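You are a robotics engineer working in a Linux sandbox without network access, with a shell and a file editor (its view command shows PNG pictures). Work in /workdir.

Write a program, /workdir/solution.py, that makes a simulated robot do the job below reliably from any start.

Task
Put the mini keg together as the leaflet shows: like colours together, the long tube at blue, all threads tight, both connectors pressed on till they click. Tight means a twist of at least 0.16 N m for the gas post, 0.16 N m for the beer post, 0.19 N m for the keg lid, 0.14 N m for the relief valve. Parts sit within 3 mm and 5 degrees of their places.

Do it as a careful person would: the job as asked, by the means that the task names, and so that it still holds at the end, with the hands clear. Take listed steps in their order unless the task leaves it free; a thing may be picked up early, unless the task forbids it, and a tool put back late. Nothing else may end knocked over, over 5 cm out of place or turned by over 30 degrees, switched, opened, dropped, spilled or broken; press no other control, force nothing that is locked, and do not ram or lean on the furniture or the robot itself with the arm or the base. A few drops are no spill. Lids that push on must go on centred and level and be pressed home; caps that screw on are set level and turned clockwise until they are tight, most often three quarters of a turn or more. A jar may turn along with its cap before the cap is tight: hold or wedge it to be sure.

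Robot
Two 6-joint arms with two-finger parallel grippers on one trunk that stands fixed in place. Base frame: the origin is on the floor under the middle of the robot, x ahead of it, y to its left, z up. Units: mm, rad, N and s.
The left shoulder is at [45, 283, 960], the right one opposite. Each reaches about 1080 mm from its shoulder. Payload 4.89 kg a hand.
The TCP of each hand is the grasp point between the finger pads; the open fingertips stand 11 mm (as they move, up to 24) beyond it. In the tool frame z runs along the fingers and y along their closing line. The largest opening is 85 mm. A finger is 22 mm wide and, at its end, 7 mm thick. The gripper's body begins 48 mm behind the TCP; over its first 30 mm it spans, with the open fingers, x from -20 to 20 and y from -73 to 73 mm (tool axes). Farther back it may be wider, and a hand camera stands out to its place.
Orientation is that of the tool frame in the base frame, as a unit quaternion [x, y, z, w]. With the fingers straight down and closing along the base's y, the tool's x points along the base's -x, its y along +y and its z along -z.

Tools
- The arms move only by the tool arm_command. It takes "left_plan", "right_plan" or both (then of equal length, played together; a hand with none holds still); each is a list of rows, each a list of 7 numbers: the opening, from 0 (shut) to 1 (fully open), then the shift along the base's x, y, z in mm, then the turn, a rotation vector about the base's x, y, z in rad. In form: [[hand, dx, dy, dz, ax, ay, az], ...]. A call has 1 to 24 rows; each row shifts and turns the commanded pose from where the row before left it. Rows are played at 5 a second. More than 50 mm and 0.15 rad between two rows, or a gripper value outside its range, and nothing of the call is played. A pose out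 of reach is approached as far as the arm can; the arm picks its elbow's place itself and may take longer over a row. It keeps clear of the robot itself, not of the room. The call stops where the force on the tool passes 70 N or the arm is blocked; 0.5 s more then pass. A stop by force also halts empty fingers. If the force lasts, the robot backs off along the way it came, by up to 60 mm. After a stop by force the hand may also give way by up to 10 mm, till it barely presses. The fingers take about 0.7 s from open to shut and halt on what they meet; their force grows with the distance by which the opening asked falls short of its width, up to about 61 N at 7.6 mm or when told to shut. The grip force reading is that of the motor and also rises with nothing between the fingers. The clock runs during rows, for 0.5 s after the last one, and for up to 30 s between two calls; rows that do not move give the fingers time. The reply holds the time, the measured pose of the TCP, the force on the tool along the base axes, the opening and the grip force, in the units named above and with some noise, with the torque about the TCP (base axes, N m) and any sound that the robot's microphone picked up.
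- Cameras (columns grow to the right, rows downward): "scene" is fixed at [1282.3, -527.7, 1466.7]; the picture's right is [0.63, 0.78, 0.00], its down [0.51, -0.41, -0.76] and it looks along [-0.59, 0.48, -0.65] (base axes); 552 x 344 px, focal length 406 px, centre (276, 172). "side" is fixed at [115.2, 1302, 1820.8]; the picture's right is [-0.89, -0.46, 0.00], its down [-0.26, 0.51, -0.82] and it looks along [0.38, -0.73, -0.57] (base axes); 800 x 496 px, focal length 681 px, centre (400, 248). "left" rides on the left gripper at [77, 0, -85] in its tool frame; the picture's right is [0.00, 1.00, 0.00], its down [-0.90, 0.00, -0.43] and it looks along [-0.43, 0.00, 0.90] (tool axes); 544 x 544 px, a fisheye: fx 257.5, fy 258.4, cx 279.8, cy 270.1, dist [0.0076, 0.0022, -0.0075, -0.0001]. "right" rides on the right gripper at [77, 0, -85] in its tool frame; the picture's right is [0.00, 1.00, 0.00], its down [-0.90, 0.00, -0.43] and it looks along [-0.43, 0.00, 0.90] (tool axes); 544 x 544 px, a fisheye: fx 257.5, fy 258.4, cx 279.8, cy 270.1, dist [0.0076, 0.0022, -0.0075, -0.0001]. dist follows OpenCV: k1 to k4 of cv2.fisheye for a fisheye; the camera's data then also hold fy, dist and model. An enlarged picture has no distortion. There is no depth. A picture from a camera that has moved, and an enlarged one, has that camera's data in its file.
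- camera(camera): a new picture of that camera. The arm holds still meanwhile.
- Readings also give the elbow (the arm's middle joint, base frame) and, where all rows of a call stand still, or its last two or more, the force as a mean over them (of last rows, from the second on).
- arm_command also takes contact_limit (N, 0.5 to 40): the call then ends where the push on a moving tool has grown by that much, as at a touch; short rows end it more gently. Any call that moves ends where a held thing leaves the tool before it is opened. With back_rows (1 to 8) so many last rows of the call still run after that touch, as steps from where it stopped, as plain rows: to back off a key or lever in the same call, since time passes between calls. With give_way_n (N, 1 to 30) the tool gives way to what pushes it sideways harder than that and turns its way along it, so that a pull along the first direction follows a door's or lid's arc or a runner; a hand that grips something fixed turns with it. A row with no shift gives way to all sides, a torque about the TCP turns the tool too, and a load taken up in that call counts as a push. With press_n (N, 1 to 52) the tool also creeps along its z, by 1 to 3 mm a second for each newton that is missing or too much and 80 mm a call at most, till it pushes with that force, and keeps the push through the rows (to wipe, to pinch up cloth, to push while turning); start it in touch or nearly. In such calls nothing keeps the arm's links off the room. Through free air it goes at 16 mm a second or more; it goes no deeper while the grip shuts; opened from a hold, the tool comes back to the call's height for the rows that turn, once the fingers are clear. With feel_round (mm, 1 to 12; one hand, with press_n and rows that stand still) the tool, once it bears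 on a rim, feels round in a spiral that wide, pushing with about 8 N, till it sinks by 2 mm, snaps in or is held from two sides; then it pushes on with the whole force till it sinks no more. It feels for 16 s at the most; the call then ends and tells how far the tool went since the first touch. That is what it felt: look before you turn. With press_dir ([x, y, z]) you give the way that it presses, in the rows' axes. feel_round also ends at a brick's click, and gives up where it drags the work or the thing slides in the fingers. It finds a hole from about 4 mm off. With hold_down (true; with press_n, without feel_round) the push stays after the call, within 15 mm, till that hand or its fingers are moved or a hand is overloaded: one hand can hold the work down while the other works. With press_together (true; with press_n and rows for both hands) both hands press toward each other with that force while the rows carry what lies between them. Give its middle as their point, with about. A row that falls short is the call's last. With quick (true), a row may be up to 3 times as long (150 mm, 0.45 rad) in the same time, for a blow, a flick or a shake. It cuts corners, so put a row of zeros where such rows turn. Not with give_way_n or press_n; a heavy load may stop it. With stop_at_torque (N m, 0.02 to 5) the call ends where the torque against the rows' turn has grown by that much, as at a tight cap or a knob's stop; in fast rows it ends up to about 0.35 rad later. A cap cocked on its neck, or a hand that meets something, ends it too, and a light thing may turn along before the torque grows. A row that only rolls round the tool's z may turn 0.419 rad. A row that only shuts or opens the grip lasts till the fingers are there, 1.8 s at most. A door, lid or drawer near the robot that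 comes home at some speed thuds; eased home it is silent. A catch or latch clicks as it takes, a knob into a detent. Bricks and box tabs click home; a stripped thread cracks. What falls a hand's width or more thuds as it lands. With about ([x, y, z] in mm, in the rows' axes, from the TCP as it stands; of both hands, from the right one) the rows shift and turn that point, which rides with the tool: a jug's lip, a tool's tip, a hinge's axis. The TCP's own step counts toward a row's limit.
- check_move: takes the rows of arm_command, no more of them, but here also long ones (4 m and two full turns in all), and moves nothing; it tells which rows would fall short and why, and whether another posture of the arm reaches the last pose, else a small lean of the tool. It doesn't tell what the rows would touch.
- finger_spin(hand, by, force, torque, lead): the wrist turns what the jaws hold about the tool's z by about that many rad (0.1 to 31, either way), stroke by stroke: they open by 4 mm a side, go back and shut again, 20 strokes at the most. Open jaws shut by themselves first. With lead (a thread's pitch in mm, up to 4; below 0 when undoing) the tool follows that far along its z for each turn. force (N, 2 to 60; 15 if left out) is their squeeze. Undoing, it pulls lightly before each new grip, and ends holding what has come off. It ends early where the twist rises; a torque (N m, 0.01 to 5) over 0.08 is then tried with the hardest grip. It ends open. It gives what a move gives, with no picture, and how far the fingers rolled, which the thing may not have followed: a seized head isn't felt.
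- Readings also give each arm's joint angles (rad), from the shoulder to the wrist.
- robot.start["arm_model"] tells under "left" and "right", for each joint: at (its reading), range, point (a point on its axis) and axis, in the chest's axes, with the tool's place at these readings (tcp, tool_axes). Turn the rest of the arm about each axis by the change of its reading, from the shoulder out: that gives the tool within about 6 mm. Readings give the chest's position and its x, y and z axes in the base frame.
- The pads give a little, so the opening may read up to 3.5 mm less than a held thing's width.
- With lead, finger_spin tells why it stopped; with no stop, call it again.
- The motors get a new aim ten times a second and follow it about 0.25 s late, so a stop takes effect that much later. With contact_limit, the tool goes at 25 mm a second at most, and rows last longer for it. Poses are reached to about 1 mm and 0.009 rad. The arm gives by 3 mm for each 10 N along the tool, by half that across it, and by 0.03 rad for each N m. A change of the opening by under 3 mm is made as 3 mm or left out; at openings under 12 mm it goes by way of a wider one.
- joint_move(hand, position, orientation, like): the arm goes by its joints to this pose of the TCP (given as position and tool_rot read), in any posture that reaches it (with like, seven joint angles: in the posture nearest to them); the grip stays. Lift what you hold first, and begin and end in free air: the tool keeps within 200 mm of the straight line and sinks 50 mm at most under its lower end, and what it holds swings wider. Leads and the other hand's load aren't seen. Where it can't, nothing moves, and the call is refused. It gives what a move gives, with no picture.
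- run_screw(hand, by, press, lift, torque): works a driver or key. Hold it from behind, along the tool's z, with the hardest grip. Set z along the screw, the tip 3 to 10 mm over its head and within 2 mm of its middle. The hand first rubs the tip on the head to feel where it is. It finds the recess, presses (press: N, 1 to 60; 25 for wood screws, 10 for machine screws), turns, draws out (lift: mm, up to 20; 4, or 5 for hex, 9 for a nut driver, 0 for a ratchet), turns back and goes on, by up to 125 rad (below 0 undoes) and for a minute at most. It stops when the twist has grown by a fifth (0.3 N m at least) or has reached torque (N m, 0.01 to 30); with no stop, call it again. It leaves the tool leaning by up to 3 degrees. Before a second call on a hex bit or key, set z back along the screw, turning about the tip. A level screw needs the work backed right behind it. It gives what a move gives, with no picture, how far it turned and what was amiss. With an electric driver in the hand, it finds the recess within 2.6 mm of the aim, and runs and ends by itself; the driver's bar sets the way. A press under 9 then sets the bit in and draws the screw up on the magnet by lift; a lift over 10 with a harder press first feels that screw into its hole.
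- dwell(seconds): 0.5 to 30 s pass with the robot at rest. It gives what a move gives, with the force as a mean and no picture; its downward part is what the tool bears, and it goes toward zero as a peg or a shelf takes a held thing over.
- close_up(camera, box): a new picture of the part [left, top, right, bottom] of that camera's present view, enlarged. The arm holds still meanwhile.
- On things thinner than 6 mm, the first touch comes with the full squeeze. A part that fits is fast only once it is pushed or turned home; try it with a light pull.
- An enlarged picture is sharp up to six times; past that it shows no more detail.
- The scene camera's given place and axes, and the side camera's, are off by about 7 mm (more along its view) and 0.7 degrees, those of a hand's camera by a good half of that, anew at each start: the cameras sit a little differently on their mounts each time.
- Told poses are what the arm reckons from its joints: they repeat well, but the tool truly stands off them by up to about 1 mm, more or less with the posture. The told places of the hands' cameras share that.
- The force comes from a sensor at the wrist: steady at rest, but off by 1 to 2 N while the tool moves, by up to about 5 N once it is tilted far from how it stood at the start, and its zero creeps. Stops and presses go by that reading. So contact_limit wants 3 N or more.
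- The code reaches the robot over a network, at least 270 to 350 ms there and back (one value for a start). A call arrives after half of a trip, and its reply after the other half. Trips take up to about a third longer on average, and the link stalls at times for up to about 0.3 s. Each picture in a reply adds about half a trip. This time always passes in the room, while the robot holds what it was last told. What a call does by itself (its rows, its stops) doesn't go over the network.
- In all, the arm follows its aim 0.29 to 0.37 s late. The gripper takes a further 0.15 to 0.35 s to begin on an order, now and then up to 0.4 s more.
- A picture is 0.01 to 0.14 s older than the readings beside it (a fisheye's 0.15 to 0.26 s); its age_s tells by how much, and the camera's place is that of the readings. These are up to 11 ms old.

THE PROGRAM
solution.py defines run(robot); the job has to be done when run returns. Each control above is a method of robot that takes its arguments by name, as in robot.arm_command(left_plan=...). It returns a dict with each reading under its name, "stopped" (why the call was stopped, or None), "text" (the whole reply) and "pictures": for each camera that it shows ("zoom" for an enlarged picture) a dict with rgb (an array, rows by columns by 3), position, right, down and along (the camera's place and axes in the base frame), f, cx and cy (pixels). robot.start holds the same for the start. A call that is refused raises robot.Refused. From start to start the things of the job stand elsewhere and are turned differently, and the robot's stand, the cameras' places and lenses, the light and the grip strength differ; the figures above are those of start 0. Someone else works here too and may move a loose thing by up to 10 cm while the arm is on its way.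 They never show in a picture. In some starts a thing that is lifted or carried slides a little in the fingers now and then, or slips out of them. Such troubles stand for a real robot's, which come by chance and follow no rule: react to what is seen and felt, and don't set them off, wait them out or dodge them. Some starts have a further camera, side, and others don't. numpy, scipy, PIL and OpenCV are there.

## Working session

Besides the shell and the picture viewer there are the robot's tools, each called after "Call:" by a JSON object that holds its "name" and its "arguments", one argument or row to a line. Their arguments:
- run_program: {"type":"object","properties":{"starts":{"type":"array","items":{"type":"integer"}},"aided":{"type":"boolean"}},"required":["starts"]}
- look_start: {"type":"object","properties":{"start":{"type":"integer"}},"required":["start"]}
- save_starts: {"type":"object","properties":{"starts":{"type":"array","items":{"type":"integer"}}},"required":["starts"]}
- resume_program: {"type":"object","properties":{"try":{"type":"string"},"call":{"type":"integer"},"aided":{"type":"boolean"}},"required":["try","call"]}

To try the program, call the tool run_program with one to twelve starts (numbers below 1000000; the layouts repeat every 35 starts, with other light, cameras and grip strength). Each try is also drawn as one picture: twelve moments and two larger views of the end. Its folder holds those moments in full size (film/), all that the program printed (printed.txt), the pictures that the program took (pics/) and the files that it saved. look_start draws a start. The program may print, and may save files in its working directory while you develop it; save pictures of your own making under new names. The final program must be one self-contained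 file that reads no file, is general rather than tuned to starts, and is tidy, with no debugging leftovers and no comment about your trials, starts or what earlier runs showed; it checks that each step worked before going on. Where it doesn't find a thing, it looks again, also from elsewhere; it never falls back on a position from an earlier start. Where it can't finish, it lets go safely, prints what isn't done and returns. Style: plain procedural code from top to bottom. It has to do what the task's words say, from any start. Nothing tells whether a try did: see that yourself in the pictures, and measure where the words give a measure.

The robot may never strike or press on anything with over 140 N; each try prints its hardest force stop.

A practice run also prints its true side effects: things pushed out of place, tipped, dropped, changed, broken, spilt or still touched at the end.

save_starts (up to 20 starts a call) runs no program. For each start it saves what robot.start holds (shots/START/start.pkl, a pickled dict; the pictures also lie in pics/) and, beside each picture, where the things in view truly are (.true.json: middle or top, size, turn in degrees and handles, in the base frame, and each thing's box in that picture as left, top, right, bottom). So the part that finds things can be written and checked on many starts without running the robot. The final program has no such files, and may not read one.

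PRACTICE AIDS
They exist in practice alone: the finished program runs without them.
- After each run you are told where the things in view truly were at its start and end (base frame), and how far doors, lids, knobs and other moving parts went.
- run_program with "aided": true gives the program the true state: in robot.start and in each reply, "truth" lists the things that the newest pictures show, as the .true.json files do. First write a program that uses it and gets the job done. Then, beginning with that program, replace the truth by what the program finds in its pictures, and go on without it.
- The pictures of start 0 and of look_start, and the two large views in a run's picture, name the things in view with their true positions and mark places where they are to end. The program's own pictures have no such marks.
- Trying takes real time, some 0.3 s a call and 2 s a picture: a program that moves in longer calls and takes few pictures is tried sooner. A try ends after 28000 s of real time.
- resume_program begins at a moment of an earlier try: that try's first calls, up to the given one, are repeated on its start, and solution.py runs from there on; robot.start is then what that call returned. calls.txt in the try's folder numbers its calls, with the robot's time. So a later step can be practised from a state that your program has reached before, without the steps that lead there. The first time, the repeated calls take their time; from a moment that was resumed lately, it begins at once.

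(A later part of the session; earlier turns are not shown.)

```bash
cd /workdir && cat src/1_base.py src/3_robot.py
```

```text
"""Puts the mini keg together: dip tubes, poppets, posts, lid, relief valve, connectors.

Lengths are in mm, angles in rad. A pose is a 4 x 4 matrix. A part's frame has its
origin in the middle of its lower end and z along its axis, upward when it is fitted.
"""
import collections
import itertools

import cv2
import numpy as np
from scipy import ndimage
from scipy.spatial import cKDTree
from scipy.spatial.transform import Rotation

UP = np.array([0.0, 0.0, 1.0])
DEG = np.pi / 180


# ---------------------------------------------------------------- geometry

def unit(v):
    return v / np.maximum(np.linalg.norm(v, axis=-1, keepdims=True), 1e-9)


def length(v):
    return np.linalg.norm(v, axis=-1)


def dot(a, b):
    return np.sum(a * b, axis=-1)


def ramp(x, zero, one):
    return np.clip((x - zero) / (one - zero), 0, 1)


def frame(place=(0, 0, 0), turn=(0, 0, 0)):
    """Poses from places and rotation vectors, one or many."""
    place, turn = np.broadcast_arrays(np.asarray(place, float), np.asarray(turn, float))
    poses = np.zeros(place.shape[:-1] + (4, 4))
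    matrices = Rotation.from_rotvec(turn.reshape(-1, 3).copy()).as_matrix()
    poses[..., :3, :3] = matrices.reshape(place.shape[:-1] + (3, 3))
    poses[..., :3, 3] = place
    poses[..., 3, 3] = 1
    return poses


def about(axis, angle):
    """Poses that only turn, about the axis number 0, 1 or 2."""
    return frame(turn=np.multiply.outer(angle, np.eye(3)[axis]))


def shifted(pose, shift):
    return frame(shift) @ pose


def carry(pose, points):
    """Points given in a pose's frame, in the frame that the pose is given in."""
    return points @ np.swapaxes(pose[..., :3, :3], -1, -2) + pose[..., None, :3, 3]


def point(pose, local):
    return pose[..., :3, :3] @ np.asarray(local, float) + pose[..., :3, 3]


def turn_between(first, second):
    turn = second[..., :3, :3] @ np.swapaxes(first[..., :3, :3], -1, -2)
    return Rotation.from_matrix(turn).as_rotvec()


def lean(pose):
    return np.arccos(np.clip(pose[..., 2, 2], -1, 1))


def wrap(angle):
    return (angle + np.pi) % (2 * np.pi) - np.pi


def grid(*axes):
    return np.stack(np.meshgrid(*axes, indexing="ij"), axis=-1).reshape(-1, len(axes)).astype(float)


def circle(count):
    return np.arange(count) * 2 * np.pi / count


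inverse = np.linalg.inv


# ---------------------------------------------------------------- the things' shapes

RED, BLUE, GREEN, DARK, MINT, METAL, PLAIN = range(7)
PLATE = 140.0
GAS_PORT, BEER_PORT, NECK = np.array([(-46, -36, PLATE), (46, -36, PLATE), (0, 28, PLATE)])


def lathe(rows, pose=np.eye(4)):
    """A round body. Rows run from bottom to top: height, radius, paint up to the next row."""
    z, r, paint = np.array(rows, float).T
    run = unit(np.stack([np.diff(r), np.diff(z)], axis=1))
    return {"z": z, "r": r, "paint": paint.astype(int), "run": run, "pose": pose,
            "lengths": np.hypot(np.diff(r), np.diff(z))}


def tube_shape(top):
    return [lathe([(0, 0, DARK), (0, 2.7, METAL), (2, 3.85, METAL), (top - 6.8, 3.85, DARK), (top - 6.6, 4.05, DARK),
                   (top - 4, 4.05, METAL), (top - 3, 3.85, METAL), (top - 3, 6.85, METAL), (top, 6.85, METAL),
                   (top, 2.5, DARK), (top, 0, DARK)])]


def post_shape(paint):
    return [lathe([(0, 0, DARK), (0, 8.6, METAL), (0, 13.5, METAL), (1.1, 13.8, METAL), (11.7, 13.8, METAL),
                   (13.1, 13.6, paint), (19.4, 13.6, METAL), (24.1, 8.5, METAL), (34.1, 8.6, paint),
                   (36.9, 8.6, METAL), (40, 8.4, METAL), (43, 7, METAL), (43, 2.7, DARK), (43, 0, DARK)])]


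def connector_shape(paint, body):
    return [lathe([(0, 0, PLAIN), (0, 9.9, paint), (0, 15.5, paint), (14, 15.5, paint), (14, 12.5, body),
                   (40.5, 12.5, body), (42, 11, body), (42, 0, body)]),
            lathe([(12, 6, METAL), (20, 6, METAL), (20, 3.9, METAL), (34.5, 3.7, METAL), (34.5, 0, METAL)],
                  frame((0, 0, 31), (-np.pi / 2, 0, 0)))]


def poppet_shape():
    return [lathe([(0, 0, METAL), (0, 0.8, METAL), (2.6, 2.1, METAL), (5.3, 2.1, METAL), (5.3, 4.7, METAL),
                   (21.2, 4.7, DARK), (23.2, 4.8, METAL), (26.5, 1.8, METAL), (29.5, 1.8, METAL), (29.5, 0, METAL)])]


def lid_shape():
    return [lathe([(0, 0, PLAIN), (0, 25, METAL), (0, 28.9, PLAIN), (17.3, 28.7, PLAIN), (19, 27.8, PLAIN),
                   (20, 26.2, PLAIN), (20, 4.8, METAL), (29, 4.8, METAL), (30, 4, METAL), (30, 0, METAL)])]


def valve_shape():
    return [lathe([(0, 0, DARK), (0, 5.2, PLAIN), (0, 8, PLAIN), (12.3, 8, GREEN), (12.3, 12.5, GREEN),
                   (24, 12.6, GREEN), (25.2, 11.9, GREEN), (26, 10.6, GREEN), (26, 0, GREEN)])]


def keg_shape():
    stubs = [lathe([(0, 16.4, paint), (0, 8.8, PLAIN), (14, 8.8, METAL), (14, 4, DARK), (14, 0, DARK)], frame(port))
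             for paint, port in ((RED, GAS_PORT), (BLUE, BEER_PORT))]
    return [lathe([(0, 87, PLAIN), (PLATE - 12.4, 84.3, PLAIN), (PLATE, 75.7, METAL), (PLATE, 0, METAL)]),
            lathe([(0, 25, METAL), (14, 25, METAL), (14, 21.7, PLAIN), (14, 0, PLAIN)], frame(NECK))] + stubs


# A part's shape and port, and four heights of its lower end over the keg's plate: where it
# first meets its seat, from where it may be let go, where it then rests, and where it ends.
Part = collections.namedtuple("Part", "shape port mouth safe loose home")
PARTS = {
    "short tube": Part(tube_shape(43), GAS_PORT, 14, 1, -26, -26),
    "long tube": Part(tube_shape(141), BEER_PORT, 14, -91, -124, -124),
    "gas poppet": Part(poppet_shape(), GAS_PORT, 17, 12.7, 11.7, 11.7),
    "beer poppet": Part(poppet_shape(), BEER_PORT, 17, 12.7, 11.7, 11.7),
    "gas post": Part(post_shape(RED), GAS_PORT, 41.5, 8.5, 6.5, 2),
    "beer post": Part(post_shape(BLUE), BEER_PORT, 41.5, 8.5, 6.5, 2),
    "lid": Part(lid_shape(), NECK, 14, 9, 6.7, 1),
    "valve": Part(valve_shape(), NECK, 31, 27, 25, 21),
    "gas connector": Part(connector_shape(RED, METAL), GAS_PORT, 45, 39.5, 36.5, 24),
    "beer connector": Part(connector_shape(BLUE, DARK), BEER_PORT, 45, 39.5, 36.5, 24),
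}


def inside(shape, points):
    """Which points, given in the shape's frame, lie in it."""
    found = np.zeros(points.shape[:-1], bool)
    for body in shape:
        local = (points - body["pose"][:3, 3]) @ body["pose"][:3, :3]
        heights = body["z"] + 1e-6 * np.arange(len(body["z"]))
        radius = np.interp(local[..., 2], heights, body["r"], left=0, right=0)
        found |= np.hypot(local[..., 0], local[..., 1]) < radius - 0.05
    return found


def hidden(shape, points, eye):
    steps = np.geomspace(0.6, 70, 20)[:, None, None]
    return inside(shape, points + steps * unit(eye - points)).any(axis=0)


def revolve(angle, radial, axial):
    return np.stack(np.broadcast_arrays(radial * np.cos(angle), radial * np.sin(angle), axial), axis=-1)


def along_profile(body, spacing, most=1000):
    """Even steps along a body's profile: segment number, height, radius."""
    counts = np.minimum(np.round(body["lengths"] / spacing + 0.3), most).astype(int)
    segment = np.repeat(np.arange(len(counts)), counts)
    share = np.concatenate([(np.arange(n) + 0.5) / max(n, 1) for n in counts])
    return (segment, body["z"][segment] + share * np.diff(body["z"])[segment],
            body["r"][segment] + share * np.diff(body["r"])[segment])


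def round_rings(radii, spacing):
    """Even steps round circles: circle number, angle."""
    counts = np.ceil(2 * np.pi * radii / spacing).astype(int)
    return np.repeat(np.arange(len(counts)), counts), np.concatenate([circle(n) for n in counts if n])


def skin(shape, spacing):
    """Points spread over a shape's surface, with their normals and paints."""
    pieces = []
    for body in shape:
        segment, z, r = along_profile(body, spacing)
        ring, angle = round_rings(r, spacing)
        run = body["run"][segment[ring]]
        pieces.append((carry(body["pose"], revolve(angle, r[ring], z[ring])),
                       revolve(angle, run[:, 1], -run[:, 0]) @ body["pose"][:3, :3].T,
                       body["paint"][segment[ring]]))
    points, normals, paints = (np.concatenate(column) for column in zip(*pieces))
    bare = ~inside(shape, points + 0.5 * normals)
    return points[bare], normals[bare], paints[bare]


def paint_marks(shape):
    """Some points of each paint on a shape, with normals and paints."""
    points, normals, paints = skin(shape, 1.5)
    paints = np.minimum(paints, METAL)
    shuffled = np.random.default_rng(0).permutation(len(paints))
    chosen = np.concatenate([shuffled[paints[shuffled] == paint][:120 if paint == METAL else 50] for paint in set(paints)])
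    return points[chosen], normals[chosen], paints[chosen]


def outline(shape, eye, spacing):
    """The edges that a shape shows to an eye: points, tangents, a way across, the paints on both sides."""
    pieces = []
    for body in shape:
        local_eye = point(inverse(body["pose"]), eye)
        ring, angle = round_rings(body["r"], spacing)
        points = revolve(angle, body["r"][ring], body["z"][ring])
        facing, across, paints = [], [], []
        for segment in (ring - 1, ring):
            real = (segment >= 0) & (segment < len(body["run"]))
            run = body["run"][segment * real]
            facing.append(real & (dot(revolve(angle, run[:, 1], -run[:, 0]), unit(local_eye - points)) > 0.02))
            across.append(revolve(angle, run[:, 0], run[:, 1]) * facing[-1][:, None])
            paints.append(np.where(facing[-1], body["paint"][segment * real], PLAIN))
        shows = (facing[0] | facing[1]) & ((paints[0] != paints[1]) | (dot(across[0], across[1]) < 0.75))
        rims = [x[shows] for x in (points, revolve(angle + np.pi / 2, 1, 0), across[0] + across[1],
                                   np.stack(paints, axis=1))]

        segment, z, r = along_profile(body, spacing, 20)
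        outward, upward = body["run"][segment, 1], -body["run"][segment, 0]
        graze = (outward * r + upward * (z - local_eye[2])) / (outward * length(local_eye[:2]) + 1e-9)
        keep = np.tile(np.flatnonzero((abs(graze) < 1) & (outward > 0.05)), 2)
        sign = np.repeat([-1, 1], len(keep) // 2)
        angle = np.arctan2(local_eye[1], local_eye[0]) + sign * np.arccos(graze[keep])
        flanks = [revolve(angle, r[keep], z[keep]), revolve(angle, -upward[keep], outward[keep]),
                  revolve(angle, outward[keep], upward[keep]),
                  np.stack([body["paint"][segment[keep]], np.full(len(keep), PLAIN)], axis=1)]
        axes = body["pose"][:3, :3].T
        for points, tangents, across, paints in (rims, flanks):
            pieces.append((carry(body["pose"], points), tangents @ axes, across @ axes, paints))
    columns = [np.concatenate(column) for column in zip(*pieces)]
    seen = ~hidden(shape, columns[0], eye)
    return [column[seen] for column in columns]


def straight_edges(ends, eye, count, paints):
    """Straight edges, given by their ends, in the form that outline gives."""
    points = np.linspace(ends[:, 0], ends[:, 1], count, axis=1).reshape(-1, 3)
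    tangents = np.repeat(unit(ends[:, 1] - ends[:, 0]), count, axis=0)
    return points, tangents, unit(np.cross(tangents, eye - points)), np.tile(paints, (len(points), 1))


# ---------------------------------------------------------------- the arms

HANDS = ("left", "right")
OTHER = {"left": "right", "right": "left"}
SIDE = {"left": 1, "right": -1}
UPPER_ARM, FOREARM, WRIST_OFFSET, WRIST_LINK, HAND_LENGTH = 425.0, 392.0, 134.0, 100.0, 242.0
WIDEST = 85.0
DOWNWARD = about(1, np.pi)
CAMERA_MOUNT = frame((77, 0, -85), (0, -np.arcsin(0.43), 0)) @ about(2, np.pi / 2)

cell = {}  # all that is known of the robot and the things on the table


class GivingUp(Exception):
    """The job cannot be finished; the message tells why."""


def shoulder(hand):
    return np.add(cell["reading"]["chest position"], (60, 420 * SIDE[hand], 0))


def posture(hand, poses):
    """For tool poses: the angles pan, pitch, sway and roll, the arm's stretch, and the wrist's joints."""
    along = poses[..., :3, 2]
    centre = poses[..., :3, 3] - HAND_LENGTH * along
    way = centre - shoulder(hand)
    pan = np.arctan2(way[..., 1], way[..., 0]) + SIDE[hand] * np.arcsin(np.minimum(WRIST_OFFSET / length(way[..., :2]), 1))
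    out, left = revolve(pan, 1, 0), revolve(pan + np.pi / 2, 1, 0)
    link = unit(np.cross(along, left))
    angles = np.stack([pan, -np.arctan2(link[..., 2], dot(link, out)), np.arcsin(np.clip(dot(along, left), -1, 1)),
                       np.arctan2(dot(link, poses[..., :3, 1]), -dot(link, poses[..., :3, 0]))], axis=-1)
    bend = centre - WRIST_LINK * link
    forearm_end = bend + SIDE[hand] * WRIST_OFFSET * left
    return angles, length(forearm_end - shoulder(hand)), np.stack([centre, bend, forearm_end], axis=-2)


def strain(hand, poses):
    """How near poses are to the arm's limits: 0 when easy, 1 or more when out of reach."""
    angles, stretch, _ = posture(hand, poses)
    pan, pitch, sway, roll = np.moveaxis(angles, -1, 0)
    return np.max([0 * pan, (stretch - 760) / 50, (380 - stretch) / 100, (pitch - 0.7) / 0.4, (-pitch - 1.2) / 0.4,
                   (abs(sway) - 0.8) / 0.35, (abs(roll) - 2.5) / 0.35, (abs(pan) - 1.7) / 0.3], axis=0)


def fingertip(opening):
    """How far the fingertips stand beyond the TCP."""
    return np.sqrt(55.1 ** 2 - (opening / 2 - 6.6) ** 2) - 30.3


def hand_balls(opening):
    """Balls that fill the hand, in the tool frame: rows of x, y, z and radius."""
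    half, tip = opening / 2, fingertip(opening)
    finger = np.concatenate([grid((-7.7, -2.6, 2.6, 7.7), [half + 3.3], tip - np.linspace(3.3, 34, 6), [3.3]),
                             grid((-10.9, 10.9), (half, half + 6.6), [tip], [0]),
                             grid((-3, 3), [half + 7], tip - np.array([17, 23]), [5]),
                             grid((-2, 2), [half + 8], tip - np.array([30, 37]), [7]),
                             grid((-8, 8), [half + 12], [tip - 48], [11]),
                             grid((-7, 7), [half + 17], [tip - 62], [14]),
                             grid((-3, 3), [half / 2 + 32], [tip - 82], [19]),
                             [(0, 18, -70, 24)]])
    body = [(0, 0, -115, 48), (0, 0, -160, 50), (0, 0, -200, 50), (80, 0, -92, 30), (50, 0, -115, 32)]
    return np.concatenate([finger, finger * [1, -1, 1, 1], body])


# ---------------------------------------------------------------- keeping clear

TABLE = 740.0
BOARD_SIZE = np.array([260.0, 160.0, 9.0])


def depth_in(oblong, size, points):
    """How far inside an oblong's rim points are, seen from above; below zero outside it."""
    local = (points - oblong[:3, 3]) @ oblong[:3, :2]
    return np.min(size[:2] / 2 - abs(local), axis=-1)


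def ground(points, radius=0.0):
    """The height of the table or board under points."""
    raised = np.zeros(np.shape(points)[:-1], bool)
    for board in cell["boards"]:
        raised = raised | (depth_in(board, BOARD_SIZE, points) > -radius)
    return TABLE + BOARD_SIZE[2] * raised


def known_clouds(without):
    """Points on all that is known to stand on the table, but for some things."""
    return cell["fixtures"] + [carry(thing["pose"], thing["cloud"]) for name, thing in cell["things"].items()
                               if name not in without and thing["pose"] is not None]


def obstacles(hand, without=()):
    """A search tree of points on everything that a hand has to keep off."""
    idle = tool_pose(OTHER[hand])
    column = revolve(circle(16)[:, None], 120, np.arange(-30, 330, 40)).reshape(-1, 3)
    clouds = [column + idle[:3, 3], column + posture(OTHER[hand], idle)[2][1] - 60 * UP]
    return cKDTree(np.concatenate(clouds + known_clouds(without)), balanced_tree=False)


def clearance(hand, poses, opening, tree, floor=True):
    """For each tool pose, the gap left by hand, wrist and load; at most 40 mm."""
    balls = hand_balls(opening)
    if cell["held"]:
        thing = cell["things"][cell["held"]]
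        load = carry(thing["grip"], thing["cloud"][::6])
        balls = np.concatenate([balls, np.column_stack([load, np.zeros(len(load))])])
    return ball_clearance(hand, poses, balls, tree, floor)


def ball_clearance(hand, poses, balls, tree, floor):
    centres = np.concatenate([carry(poses, balls[:, :3]), posture(hand, poses)[2]], axis=-2)
    radii = np.concatenate([balls[:, 3], (72, 72, 72)])
    gaps = np.full(centres.shape[:-1], 40.0)
    for group in (radii < 10, radii >= 10):
        gaps[..., group] = tree.query(centres[..., group, :], distance_upper_bound=radii[group].max() + 40)[0] - radii[group]
    above = centres[..., 2] - radii - ground(centres, radii)
    return np.minimum(np.minimum(gaps, np.where(floor | (radii >= 10), above, 40)).min(axis=-1), 40)


# ---------------------------------------------------------------- moving

def tool_pose(hand):
    reading = cell["reading"]
    return frame(reading[hand + "_position"], Rotation.from_quat(reading[hand + "_tool_rot"]).as_rotvec())


def jaw_gap(hand):
    return cell["reading"][hand + "_gripper_width"]


def between(hand, start, goal, shift=40.0, turn=0.14):
    """Poses from one to another, in a straight line, with the wrist's joints turning evenly."""
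    angles = posture(hand, np.stack([start, goal]))[0]
    count = int(max(length(goal[:3, 3] - start[:3, 3]) / shift, length(turn_between(start, goal)) / turn)) + 1
    while True:
        steps = np.linspace(angles[0], angles[1], count + 1)
        poses = frame(np.linspace(start[:3, 3], goal[:3, 3], count + 1),
                      Rotation.from_euler("ZYX", steps[:, :3]).as_rotvec()) @ DOWNWARD @ about(2, steps[:, 3])
        if length(turn_between(poses[:-1], poses[1:])).max() <= turn:
            return poses
        count += 1


def play(hand, steps, **options):
    """Plays rows of shifts and turns; tells why they were stopped, or None."""
    rows = [[cell["opening"][hand] / WIDEST] + [float(value) for value in step] for step in steps]
    for first in range(0, len(rows), 24):
        cell["reading"] = cell["robot"].arm_command(**{hand + "_plan": rows[first:first + 24]}, **options)
        if cell["reading"]["stopped"]:
            cell["aim"][hand] = tool_pose(hand)
            break
    return cell["reading"]["stopped"]


def move(hand, *goals, speed=40.0, rest=0, **options):
    """Moves through poses by `speed` mm a row, then stands for `rest` rows.

    The arm turns in steps of about a degree, so turns count from the last aim, not from the reading.
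    """
    here, steps = tool_pose(hand), []
    if length(turn_between(here, cell["aim"][hand])) < 0.03:
        here[:3, :3] = cell["aim"][hand][:3, :3]
    for start, goal in zip((here,) + goals, goals):
        poses = between(hand, start, goal, speed)
        steps += [np.zeros(6)] * bool(steps)
        steps += list(np.column_stack([np.diff(poses[:, :3, 3], axis=0), turn_between(poses[:-1], poses[1:])]))
    cell["aim"][hand] = goals[-1]
    return play(hand, steps + [np.zeros(6)] * rest, **options)


def nudge(hand, shift, speed=15.0, rest=0, **options):
    """Shifts the tool without turning it."""
    count = int(length(shift) / speed) + 1
    return play(hand, [np.append(shift / count, np.zeros(3))] * count + [np.zeros(6)] * rest, **options)


def steer(hand, spot, target):
    """Shifts the tool till a spot that rides with it is as near a target as the arm's steps allow."""
    for tolerance in (0.4, 0.55, 0.7, 0.8):
        miss = target - point(tool_pose(hand), spot)
        if length(miss[:2]) < tolerance and abs(miss[2]) < tolerance + 0.15:
            break
        nudge(hand, miss, speed=5, rest=1)


def set_jaws(hand, opening):
    cell["opening"][hand] = float(np.clip(opening, 0, WIDEST))
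    play(hand, np.zeros((3, 6)))


def route(hand, goal):
    """Corner poses of a free way to a goal, or None. A narrow way is taken only where there is no roomy one."""
    start, tree = tool_pose(hand), obstacles(hand)
    opening = max(jaw_gap(hand), cell["opening"][hand])
    margins = clearance(hand, np.stack([start, goal]), opening, tree) - 2
    heights = np.arange(min(start[2, 3], goal[2, 3]) + 40, TABLE + 480, 50)
    for room, (height, pull) in itertools.product((22, 9), [(0, 0)] + list(itertools.product(heights, (0, 60, 150)))):
        corners = [goal]
        if height:
            corners = [shifted(end, max(height - end[2, 3], 0) * UP + pull * unit((shoulder(hand) - end[:3, 3]) * (1, 1, 0)))
                       for end in (start, goal) if pull or height > end[2, 3]] + corners
        poses = np.concatenate([between(hand, a, b, 15, 0.12) for a, b in zip([start] + corners, corners)])
        if strain(hand, poses).max() > max(1.05, strain(hand, start) + 0.01):
            continue
        gone = np.cumsum(np.append(0, length(np.diff(point(poses, (80, 0, 0)), axis=0))))
        needed = np.minimum(np.minimum(margins[0] + room * gone / 150, margins[1] + room * (gone[-1] - gone) / 150), room)
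        if np.all(clearance(hand, poses, opening, tree) >= needed):
            return corners
    return None


def park(hand):
    home = frame(shoulder(hand) + (380, 20 * SIDE[hand], 150)) @ DOWNWARD
    if length(tool_pose(hand)[:3, 3] - home[:3, 3]) > 10:
        move(hand, *(route(hand, home) or [shifted(tool_pose(hand), 100 * UP), home]))


def travel(hand, goal, rest=0):
    """Takes the hand round all obstacles to a pose; tells whether it got there."""
    park(OTHER[hand])
    corners = route(hand, goal)
    if corners is None:
        return False
    move(hand, *corners, speed=32 if cell["held"] else 48, rest=rest)
    reached = tool_pose(hand)
    return length(reached[:3, 3] - goal[:3, 3]) < 5 and length(turn_between(reached, goal)) < 0.03


# ---------------------------------------------------------------- looking

def snapshot(hand, target, radius):
    """An enlarged picture, by a hand's camera, of what lies within a radius of a point."""
    tool, lens = tool_pose(hand), cell["lens"][hand]
    lens["pose"] = tool @ cell["mount"][hand]
    size = np.array(lens["rgb"].shape[1::-1])
    half = np.clip(radius * pixels_per_mm(lens, target), size[0] / 12, size[0] / 3)
    middle = np.clip(project(lens, target), half, size - half)
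    box = [int(value) for value in (*(middle - half), *(middle + half))]
    picture = cell["robot"].close_up(camera=hand, box=box)["pictures"]["zoom"]
    aim = inverse(tool @ CAMERA_MOUNT) @ camera_pose(picture)
    aim[:3, 3] = 0
    view = make_view(picture, lens["pose"] @ aim, cell["cast"][hand])
    view.update(hand=hand, tool=tool, opening=jaw_gap(hand))
    balls = hand_balls(view["opening"])
    balls = balls[balls[:, 2] > -80]
    blot(view["free"], view, carry(tool, balls[:, :3]), balls[:, 3] + 0.5, 0)
    view["beside fingers"] = view["free"].copy()
    if cell["held"]:
        thing = cell["things"][cell["held"]]
        blot(view["free"], view, carry(tool @ thing["grip"], thing["cloud"]), 1.5, 0)
    return view


def pad_edges(view, eye):
    """The straight edges of the finger pads, in the tool frame, in the form that outline gives."""
    half, tip = view["opening"] / 2, fingertip(view["opening"])
    ends = np.array([[(-10.9, 0, -5), (-10.9, 0, -36)], [(-6, 0, 0), (6, 0, 0)], [(10.9, 6.6, -5), (10.9, 6.6, -36)],
                     [(10.9, 1.4, -5), (10.9, 1.4, -36)], [(10.05, 1, -2.3), (10.05, 5.6, -2.3)],
                     [(10.9, 2.5, -37.3), (10.9, 6, -37.3)], [(-10.9, 0.5, -37.3), (-10.9, 3, -37.3)]]) + (0, half, tip)
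    return straight_edges(np.concatenate([ends, ends * (1, -1, 1)]), eye, 10, (PLAIN, PLAIN))


def find_pads(views):
    """The tool's pose as pictures of its fingers show it, and how well it fits."""
    middle, spread = np.array([0, 0, 5.0]), np.array([8, 8, 8, 0.008, 0.008, 0.008])
    guesses = views[0]["tool"] @ frame(grid((-6, 0, 6), (-6, 0, 6), (-7, 0, 7)) @ CAMERA_MOUNT[:3, :3].T)
    rough = max((fit(views, pad_edges, guess, middle, spread, (4, 2, 1)) for guess in guesses), key=lambda found: found[1])
    return fit(views, pad_edges, rough[0], middle, 3 * spread, (1, 0.7, 0.7))


def calibrate(hand):
    """Finds how the camera truly sits on its hand, from pictures of the fingers."""
    views = []
    for opening in (17, WIDEST):
        set_jaws(hand, opening)
        play(hand, np.zeros((2, 6)))
        views.append(snapshot(hand, point(tool_pose(hand), (0, 0, 0)), 55))
    for view in views:
        view["pose"] = views[0]["tool"] @ inverse(view["tool"]) @ view["pose"]
        view["free"][:] = 1
    seen, match = find_pads(views)
    if match > 0.2:
        cell["mount"][hand] = inverse(seen) @ views[0]["tool"] @ cell["mount"][hand]
    return match > 0.2


def viewpoints(hand, target, distance, wish):
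    """Tool poses from which the hand's camera sees a point, best first; wish prices the ways of looking."""
    turns = grid(circle(18), np.array([-15, 0, 15, 30, 45]) * DEG, np.array([-25, 0, 25]) * DEG)
    poses = about(2, turns[:, 0]) @ about(1, turns[:, 1]) @ about(0, turns[:, 2]) @ DOWNWARD
    sight = point(about(1, -(18 if distance < 250 else 5) * DEG), UP)
    poses = frame(target) @ poses @ frame(-cell["mount"][hand][:3, 3] - distance * sight)
    poses = poses[strain(hand, poses) < 0.95]
    ways = poses[:, :3, :3] @ sight
    swing = abs(posture(hand, poses)[0] - posture(hand, tool_pose(hand))[0])[:, 1:].sum(axis=1)
    order = np.argsort(wish(ways) + 0.08 * swing + 0.2 * strain(hand, poses))
    tree = obstacles(hand)
    for pose, way in zip(poses[order], ways[order]):
        line_of_sight = target - np.outer(np.arange(50, distance, 10), way)
        if clearance(hand, pose, WIDEST, tree) > 20 and tree.query(line_of_sight)[0].min() > 18:
            yield pose


def look(hand, target, distance, radius, others=(), slant=20 * DEG):
    """Pictures a point from above, at a slant and from another side than the other views; None if it can't."""
    def wish(ways):
        price = abs(np.arccos(-ways[:, 2]) - slant)
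        for view in others:
            price += 2 * np.maximum(2 * slant - length(ways - unit(target - view["pose"][:3, 3])), 0)
        return price

    for pose in itertools.islice(viewpoints(hand, target, distance, wish), 4):
        if travel(hand, pose, rest=2):
            return snapshot(hand, target, radius)
    return None


def nearest_hand(place):
    return min(HANDS, key=lambda hand: length(place - shoulder(hand)))


def describe(name, shape, pose=None):
    cloud = np.concatenate([skin([body], 5 if body["r"].max() > 50 else 2)[0] for body in shape])
    return {"kind": name.split()[-1], "shape": shape, "cloud": cloud, "marks": paint_marks(shape),
            "pose": pose, "failed": []}


def set_up(robot):
    things = {name: describe(name, part.shape) for name, part in PARTS.items()}
    things["keg"] = describe("keg", keg_shape())
    cell.update(robot=robot, reading=robot.start, boards=[], fixtures=[], things=things, held=None, drawn=np.zeros(3),
                opening={hand: WIDEST for hand in HANDS}, mount={hand: CAMERA_MOUNT for hand in HANDS},
                cast={hand: np.zeros(2) for hand in HANDS},
                lens={hand: make_view(robot.start["pictures"][hand], None) for hand in HANDS})
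    cell["aim"] = {hand: tool_pose(hand) for hand in HANDS}
```

```bash
cd /workdir && cat src/5_plan.py src/6_handle.py
```

```text
# ---------------------------------------------------------------- planning grips

# Where the jaws may bear on a part: from and to which distance under its top, and its width there.
GRIP_ZONES = {"tube": [(7.5, 40, 7.7)], "poppet": [(6.5, 24, 9.4)], "post": [(24, 42, 27.4), (2.5, 18.5, 17)],
              "lid": [(13, 29, 57.8)], "valve": [(2, 13, 25.2), (14.5, 25.5, 16)],
              "connector": [(28.5, 41.5, 31), (2, 27, 25)]}
GRIP_TILTS = np.array([0, 15, 30, 45, 55, 62, 70, 80, 90, 105, 120, 135, 150, -15, -30, -45, -60, -75, -90, -105, -120, -135]) * DEG
PAD_HALF, PAD_LENGTH = 10.9, 37.0


def grips(name):
    """Ways to hold a part: its pose in the tool frame, the jaws' gap, the tool's tilt to it and a price."""
    thing = cell["things"][name]
    top = thing["shape"][0]["z"].max()
    body = skin(thing["shape"][:1], 1.5)[0]
    found = []
    for (upper, lower, width), tilt, reach in itertools.product(GRIP_ZONES[thing["kind"]], GRIP_TILTS, (2.9, 3.8, 5.5, 8, 10.9)):
        tip = fingertip(width)
        turn = about(1, np.pi - tilt)
        deeper = turn[:3, 0] * (-1 if tilt >= 0 else 1)
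        heights = np.arange(top - lower - 12, top - upper + 12)
        poses = frame(tip * UP + deeper * (PAD_HALF * abs(np.cos(tilt)) - reach) - np.outer(heights, turn[:3, 2])) @ turn
        x, _, z = np.moveaxis(carry(poses, np.outer(np.arange(top - lower, top - upper, 0.5), UP)), -1, 0)
        firmness = np.clip(np.min([PAD_HALF - abs(x), tip - z, z - tip + PAD_LENGTH], axis=0), 0, 4).sum(axis=1) / 2
        x, _, z = np.moveaxis(carry(poses, body[abs(body[:, 1]) > width / 2 + 0.6]), -1, 0)
        firmness[np.any((abs(x) < PAD_HALF + 1.8) & (z < tip + 1.8), axis=1)] = 0
        good = np.flatnonzero(firmness >= max(6, min(0.7 * firmness.max(), 32)))
        for index in np.unique(good[[0, len(good) // 2, -1]]) if len(good) else ():
            found.append({"pose": poses[index], "width": width, "tilt": tilt, "price": 25 / min(firmness[index], 45)})
    return found


def wide_opening(width):
    return max(width + 10, 19)


def hand_gaps(hand, poses, width, tree):
    """The gaps that a hand leaves, open or shut, to things and to the ground; none where it can't reach."""
    gaps = np.full((2, len(poses)), -1.0)
    balls = np.concatenate([hand_balls(width), hand_balls(wide_opening(width))[:-5]])
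    centres = carry(poses, balls[:, :3])
    gaps[1] = np.min(centres[..., 2] - balls[:, 3] - ground(centres, balls[:, 3] + 1), axis=1)
    usable = (gaps[1] > 0) & (strain(hand, poses) < 1)
    if usable.any():
        gaps[0, usable] = ball_clearance(hand, poses[usable], balls, tree, False)
    return gaps


def cheapest(hand, poses, width, tree, rise):
    """Of tool poses, the one that is safest to open or shut the jaws at and rise from: its price and itself."""
    gap, _ = hand_gaps(hand, poses, width, tree)
    effort = np.maximum(strain(hand, poses), strain(hand, shifted(poses, rise * UP)))
    prices = 4 / np.clip(gap, 0.1, 12) + effort ** 2 + 0.05 * abs(posture(hand, poses)[0][:, 1:]).sum(axis=1)
    prices[(gap < 0.7) | (effort >= 1)] = np.inf
    return prices.min(), poses[prices.argmin()]


def levelled(pose):
    """A pose turned about its own axis till its y is level."""
    return pose @ about(2, np.arctan2(pose[2, 1], pose[2, 0]))


def picks(hand, name, pose, choices):
    """The grips with which a hand can take a part that lies at a pose: price, tool pose and grip, best first."""
    barbs = [carry(pose, skin([body], 2)[0]) for body in cell["things"][name]["shape"][1:]]
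    tree = cKDTree(np.concatenate([obstacles(hand, [name]).data] + barbs), balanced_tree=False)
    rolls = levelled(pose) @ about(2, circle(24))
    found = []
    for grip in choices:
        price, tool = cheapest(hand, rolls @ inverse(grip["pose"]), grip["width"], tree, 50)
        if price < np.inf:
            price += 2.5 * cell["things"][name]["failed"].count((hand, grip["tilt"]))
            found.append((price + grip["price"] + 0.3 * abs(tool[2, 1]) + 0.3 * (np.pi - lean(tool)), tool, grip))
    return sorted(found, key=lambda option: option[0])


def seat_pose(name, height):
    return cell["things"]["keg"]["pose"] @ frame(PARTS[name].port + height * UP)


def setting(hand, name, grip, tree):
    """The best way to set a part on its seat with a grip: the price, and the tool's pose when it may let go."""
    part = PARTS[name]
    poses = seat_pose(name, part.safe) @ about(2, circle(36)) @ inverse(grip["pose"])
    price, tool = cheapest(hand, poses, grip["width"], tree, part.mouth - part.safe + 25)
    tip_hidden = cell["things"][name]["kind"] in ("tube", "poppet") and abs(grip["tilt"] - 33 * DEG) < 17 * DEG
    price += tip_hidden * (4 if name.endswith("tube") else 0.7)
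    return price + 0.5 * abs(grip["tilt"]) + 2 * (grip["tilt"] < -5 * DEG), tool


def direct_plans(hand, name, pose):
    """The picks after which a part can go straight to its seat: price, tool pose and grip, best first."""
    tree = obstacles(hand, [name])
    choices = [grip for grip in cell["things"][name]["grips"] if -20 * DEG < grip["tilt"] < 85 * DEG]
    found = [(price + setting(hand, name, grip, tree)[0], tool, grip) for price, tool, grip in picks(hand, name, pose, choices)]
    return sorted((option for option in found if option[0] < np.inf), key=lambda option: option[0])


def free_spots(hand, name):
    """Roomy places on the boards within easy reach of a hand, best first."""
    spots = np.concatenate([carry(board, grid(np.arange(-90, 61, 15), np.arange(-40, 41, 20), [0])) for board in cell["boards"]])
    others = np.concatenate(known_clouds([name])[1:])
    room = cKDTree(others[:, :2]).query(spots[:, :2])[0]
    keg_room = length((spots - cell["things"]["keg"]["pose"][:3, 3])[:, :2])
    prices = 0.4 * np.maximum(length(spots - shoulder(hand)) - 760, 0) - np.minimum(room, 90) - 0.2 * np.minimum(keg_room, 280)
    for _ in range(4):
        best = np.argmin(np.where(room > 30, prices, np.inf))
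        yield spots[best]
        prices[length(spots - spots[best]) < 40] = np.inf


def lay_downs(hand, name, grip, spot):
    """Ways to put a held part down on a spot, upright or else lying: price and tool pose, best first."""
    thing = cell["things"][name]
    tree = obstacles(hand, [name])
    stands = thing["kind"] not in ("tube", "poppet") and abs(grip["tilt"]) < 72 * DEG
    tool_lean = grip["tilt"] if stands else grip["tilt"] - np.copysign(np.pi / 2, grip["tilt"])
    tools = about(2, circle(24)) @ DOWNWARD @ about(1, tool_lean)
    clouds = carry(tools @ grip["pose"], thing["cloud"])
    tools = frame(spot - np.column_stack([clouds[..., :2].mean(axis=1), clouds[..., 2].min(axis=1) - 0.5])) @ tools
    outward = unit((spot - shoulder(hand)) * (1, 1, 0))
    found = [(cheapest(hand, tool[None], grip["width"], tree, 50)[0] + (not stands) * 2
              + dot((tool @ grip["pose"])[:3, 2], outward), tool) for tool in tools]
    return sorted((option for option in found if option[0] < np.inf), key=lambda option: option[0])


def staging(hand, name, grip):
    """A tool pose at which to put a part down so that it can be taken afresh for its seat, or None."""
    for spot in free_spots(hand, name):
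        for _, tool in lay_downs(hand, name, grip, spot)[:6:2]:
            if any(direct_plans(other, name, shifted(tool @ grip["pose"], -0.5 * UP)) for other in (hand, OTHER[hand])):
                return tool
    return None


def plan_pick(name):
    """How to take a part: hand, tool pose, grip, and whether it can then go straight to its seat; or None."""
    thing = cell["things"][name]
    if "grips" not in thing:
        thing["grips"] = grips(name)
    near = nearest_hand(thing["pose"][:3, 3])
    direct = [(price + 2.5 * (hand != near), hand, tool, grip) for hand in (near, OTHER[near])
              for price, tool, grip in direct_plans(hand, name, thing["pose"])[:1]]
    best = min(direct, key=lambda option: option[0], default=(np.inf,))
    if best[0] > 9:
        for hand in (near, OTHER[near]):
            tried = set()
            for price, tool, grip in picks(hand, name, thing["pose"], thing["grips"]):
                if grip["tilt"] not in tried and price + 5 < best[0]:
                    tried.add(grip["tilt"])
                    if staging(hand, name, dict(grip, pose=inverse(tool) @ thing["pose"])) is not None:
                        return hand, tool, grip, False
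    return (*best[1:], True) if direct else None


# ---------------------------------------------------------------- taking and putting down

def standoff(hand, tool, opening):
    """A pose near a grip from which the open hand can go straight in, and to which it can back out."""
    back = -tool[:3, 2]
    ways = unit(np.array([back, UP, back + UP, back * (1, 1, 0.2)]))
    paths = frame(ways[:, None] * np.arange(3, 46, 3)[:, None]) @ tool
    gaps = ball_clearance(hand, paths, hand_balls(opening), obstacles(hand), False)
    return paths[np.argmax(np.minimum(gaps.min(axis=1), 2.5) + 0.03 * gaps[:, -1] - 5 * (strain(hand, paths[:, -1]) > 1)), -1]


def still_there(hand, name):
    """A last look before the jaws go round a part; follows a small shift."""
    thing = cell["things"][name]
    target = heart(name, thing["pose"])
    view = snapshot(hand, target, 42)
    spread = np.array([1, 1, 1, 0.01, 0.01, 0.01])
    pose, match = fit([view], shape_edges(thing["shape"], 1), thing["pose"], heart(name, np.eye(4)), spread, (3, 1.5, 0.7))
    paint = paint_match([view], [search_maps(view, name)], thing, pose)
    print("  still there", name, round(match, 2), round(paint, 2), heart(name, pose) - target)  # DEBUG
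    return match > 0.15


def holds(hand, width):
    return width - 4 < jaw_gap(hand) < width + 2.5


def take(hand, name, tool, grip):
    """Grips a part and lifts it; tells whether the hand then holds it."""
    thing = cell["things"][name]
    opening = wide_opening(grip["width"])
    start = standoff(hand, tool, opening)
    set_jaws(hand, opening)
    if not travel(hand, start, rest=2) or not still_there(hand, name):
        return False
    near = shifted(tool, 0.1 * (start[:3, 3] - tool[:3, 3]))
    if move(hand, near, speed=5, contact_limit=8):
        move(hand, start, speed=15)
        return False
    tips = fingertip(grip["width"]) * UP
    steer(hand, tips, point(tool, tips))
    set_jaws(hand, grip["width"] - 9)
    print("  gripped", name, jaw_gap(hand), cell["reading"][hand + "_wrist_force"], tool_pose(hand)[:3, 3] - tool[:3, 3])  # DEBUG
    if not holds(hand, grip["width"]):
        set_jaws(hand, max(opening, jaw_gap(hand) + 6))
        move(hand, start, speed=15)
        return False
    thing.update(grip=inverse(tool_pose(hand)) @ thing["pose"], width=grip["width"])
    thing["grip"] = squared(thing["grip"])
    thing["pose"] = None
    cell.update(held=name, holder=hand)
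    nudge(hand, 50 * UP, speed=10, rest=2)
    return holds(hand, grip["width"]) and measure_grip(hand, name)


def squared(grip):
    """A part's pose in the tool frame once the jaws have centred it and lined it up."""
    axis = grip[:3, 2]
    pose = frame(turn=np.cross(axis, unit(axis * (1, 0, 1)))) @ grip
    pose[:3, 3] = grip[:3, 3] * (1, 0, 1)
    return pose


def grip_tilt(grip):
    return np.arctan2(grip[0, 2], -grip[2, 2])


def measure_grip(hand, name, view=None):
    """Sees how a part sits in the jaws; tells whether it is there."""
    thing = cell["things"][name]
    tool = tool_pose(hand)
    view = view or snapshot(hand, heart(name, tool @ thing["grip"]), 40)
    view = dict(view, pose=inverse(tool) @ view["pose"], free=view["beside fingers"])

    def refit(change, freedom):
        grip = change @ thing["grip"]

        def edges(_, eye):
            points, tangents, across, paints = outline(thing["shape"], point(inverse(grip), eye), 0.7)
            return carry(grip, points), tangents @ grip[:3, :3].T, across @ grip[:3, :3].T, paints

        spread = np.array([freedom, 0.4, freedom, 0.02, 0.05 * freedom, 0.02])
        moved, match = fit([view], edges, np.eye(4), pinch, spread, (2.5, 1.2, 0.6))
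        return match, moved @ grip

    pinch = point(thing["grip"], point(inverse(thing["grip"]), (0, 0, fingertip(thing["width"]) - 5)) * UP)
    match, grip = refit(np.eye(4), 0.7)
    first = match  # DEBUG
    if match < 0.3:
        swings = np.arange(-2, 3) * 4 / max(length(thing["grip"][:3, 3] - pinch), 30)
        slips = grid((-4, 0, 4), [0], (-4, 0, 4), [0], swings, [0])
        others = [refit(change, 1.5) for change in frame(pinch + slips[:, :3], slips[:, 3:]) @ frame(-pinch)]
        slipped = max(others, key=lambda found: found[0] - 0.004 * length(found[1][:3, 3] - grip[:3, 3]))
        if slipped[0] > 1.35 * match:
            match, grip = slipped
    print("  in hand", name, round(first, 2), round(match, 2), grip[:3, 3] - thing["grip"][:3, 3], turn_between(thing["grip"], grip) / DEG)  # DEBUG
    keep("grip " + name, view, thing["shape"], grip)  # DEBUG
    if match > 0.12:
        thing["grip"] = grip
    return match > 0.12


def held_grip(name):
    thing = cell["things"][name]
    return {"pose": thing["grip"], "width": thing["width"], "tilt": grip_tilt(thing["grip"])}


def let_go(hand):
    """Opens the jaws and backs away from what they held."""
    thing = cell["things"][cell["held"]]
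    thing["pose"] = tool_pose(hand) @ thing["grip"]
    cell["held"] = None
    set_jaws(hand, wide_opening(thing["width"]))
    move(hand, standoff(hand, tool_pose(hand), jaw_gap(hand)), speed=10)


def put_down(hand, name):
    """Leaves a held part on a board, if it can in such a way that the next grip will suit its seat."""
    grip = held_grip(name)
    anyhow = (tool for spot in free_spots(hand, name) for _, tool in lay_downs(hand, name, grip, spot)[:2])
    for tool in itertools.chain([staging(hand, name, grip)], anyhow):
        if tool is not None and travel(hand, shifted(tool, 30 * UP)):
            if not nudge(hand, -26 * UP, speed=4, contact_limit=5):
                nudge(hand, -8 * UP, speed=0.7, contact_limit=3)
            let_go(hand)
        if not cell["held"] or not holds(hand, grip["width"]):
            return
    raise GivingUp(f"there is no place to put the {name} down")


def slide_keg(shift):
    """Takes the keg by its neck, or by the lid once that is on, and slides it along the table."""
    keg = cell["things"]["keg"]
    width, tips = (57.8, 7) if inside(keg["shape"], NECK + 18 * UP) else (50, 5.5)
    turns = grid(circle(24), np.array([0, 15]) * DEG)
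    tools = keg["pose"] @ frame(NECK + tips * UP) @ about(2, turns[:, 0]) @ DOWNWARD @ about(1, turns[:, 1]) @ frame(-fingertip(width) * UP)
    beside_neck = carry(keg["pose"], keg["cloud"][length((keg["cloud"] - NECK)[:, :2]) > width / 2 + 1])
    options = []
    for hand in HANDS:
        tree = cKDTree(np.concatenate(known_clouds(["keg"]) + [beside_neck]))
        reachable = tools[strain(hand, shifted(tools, shift + 55 * UP)) < 1]
        if len(reachable):
            options.append((*cheapest(hand, reachable, width, tree, 55), hand))
    price, tool, hand = min(options, key=lambda option: option[0], default=(np.inf, None, None))
    print("  slide keg", shift, price, hand)  # DEBUG
    if price == np.inf:
        return
    set_jaws(hand, wide_opening(width))
    if not travel(hand, shifted(tool, 55 * UP), rest=2):
        return
    if sight_keg(hand, NECK, keg["shape"]) and not nudge(hand, -55 * UP, speed=5, contact_limit=6):
        set_jaws(hand, width - 9)
        if holds(hand, width):
            start = tool_pose(hand)
            nudge(hand, shift, speed=4, contact_limit=25)
            gone = (tool_pose(hand)[:3, 3] - start[:3, 3]) * (1, 1, 0)
            keg["pose"] = shifted(keg["pose"], gone)
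            cell["drawn"] += gone
    back_off(hand)
    find_keg_again()
    tell(cell["robot"], "keg")  # DEBUG


def back_off(hand):
    set_jaws(hand, jaw_gap(hand) + 10)
    nudge(hand, 55 * UP, speed=10)


def keg_strain(shifts):
    """For shifts of the keg, how hard its farthest port would be to reach from straight above."""
    over_ports = carry(cell["things"]["keg"]["pose"], np.array([GAS_PORT + 112 * UP, BEER_PORT + 112 * UP, NECK + 90 * UP]))
    tools = frame(over_ports + shifts[:, None]) @ DOWNWARD
    return np.min([strain(hand, tools) for hand in HANDS], axis=0).max(axis=1)


def draw_keg_near():
    """Slides the keg, no farther than needed, to where all its ports can be reached from above."""
    for _ in range(3):
        if keg_strain(np.zeros((1, 3))) < 0.9:
            return
        centre = cell["things"]["keg"]["pose"][:3, 3]
        shifts = grid(*[np.arange(-200, 201, 5)] * 2, [0])
        others = np.concatenate(known_clouds(["keg"]) + [carry(board, board_edges(None, UP)[0]) for board in cell["boards"]])
        room = cKDTree(others[:, :2]).query(centre[:2] + np.multiply.outer((0.4, 0.7, 1), shifts[:, :2]))[0].min(axis=0) - 87
        prices = length(shifts) + 2 * np.maximum(60 - room, 0) + 1000 * (np.maximum(keg_strain(shifts) - 0.7, 0) + (room < 8))
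        slide_keg(shifts[prices.argmin()])
```

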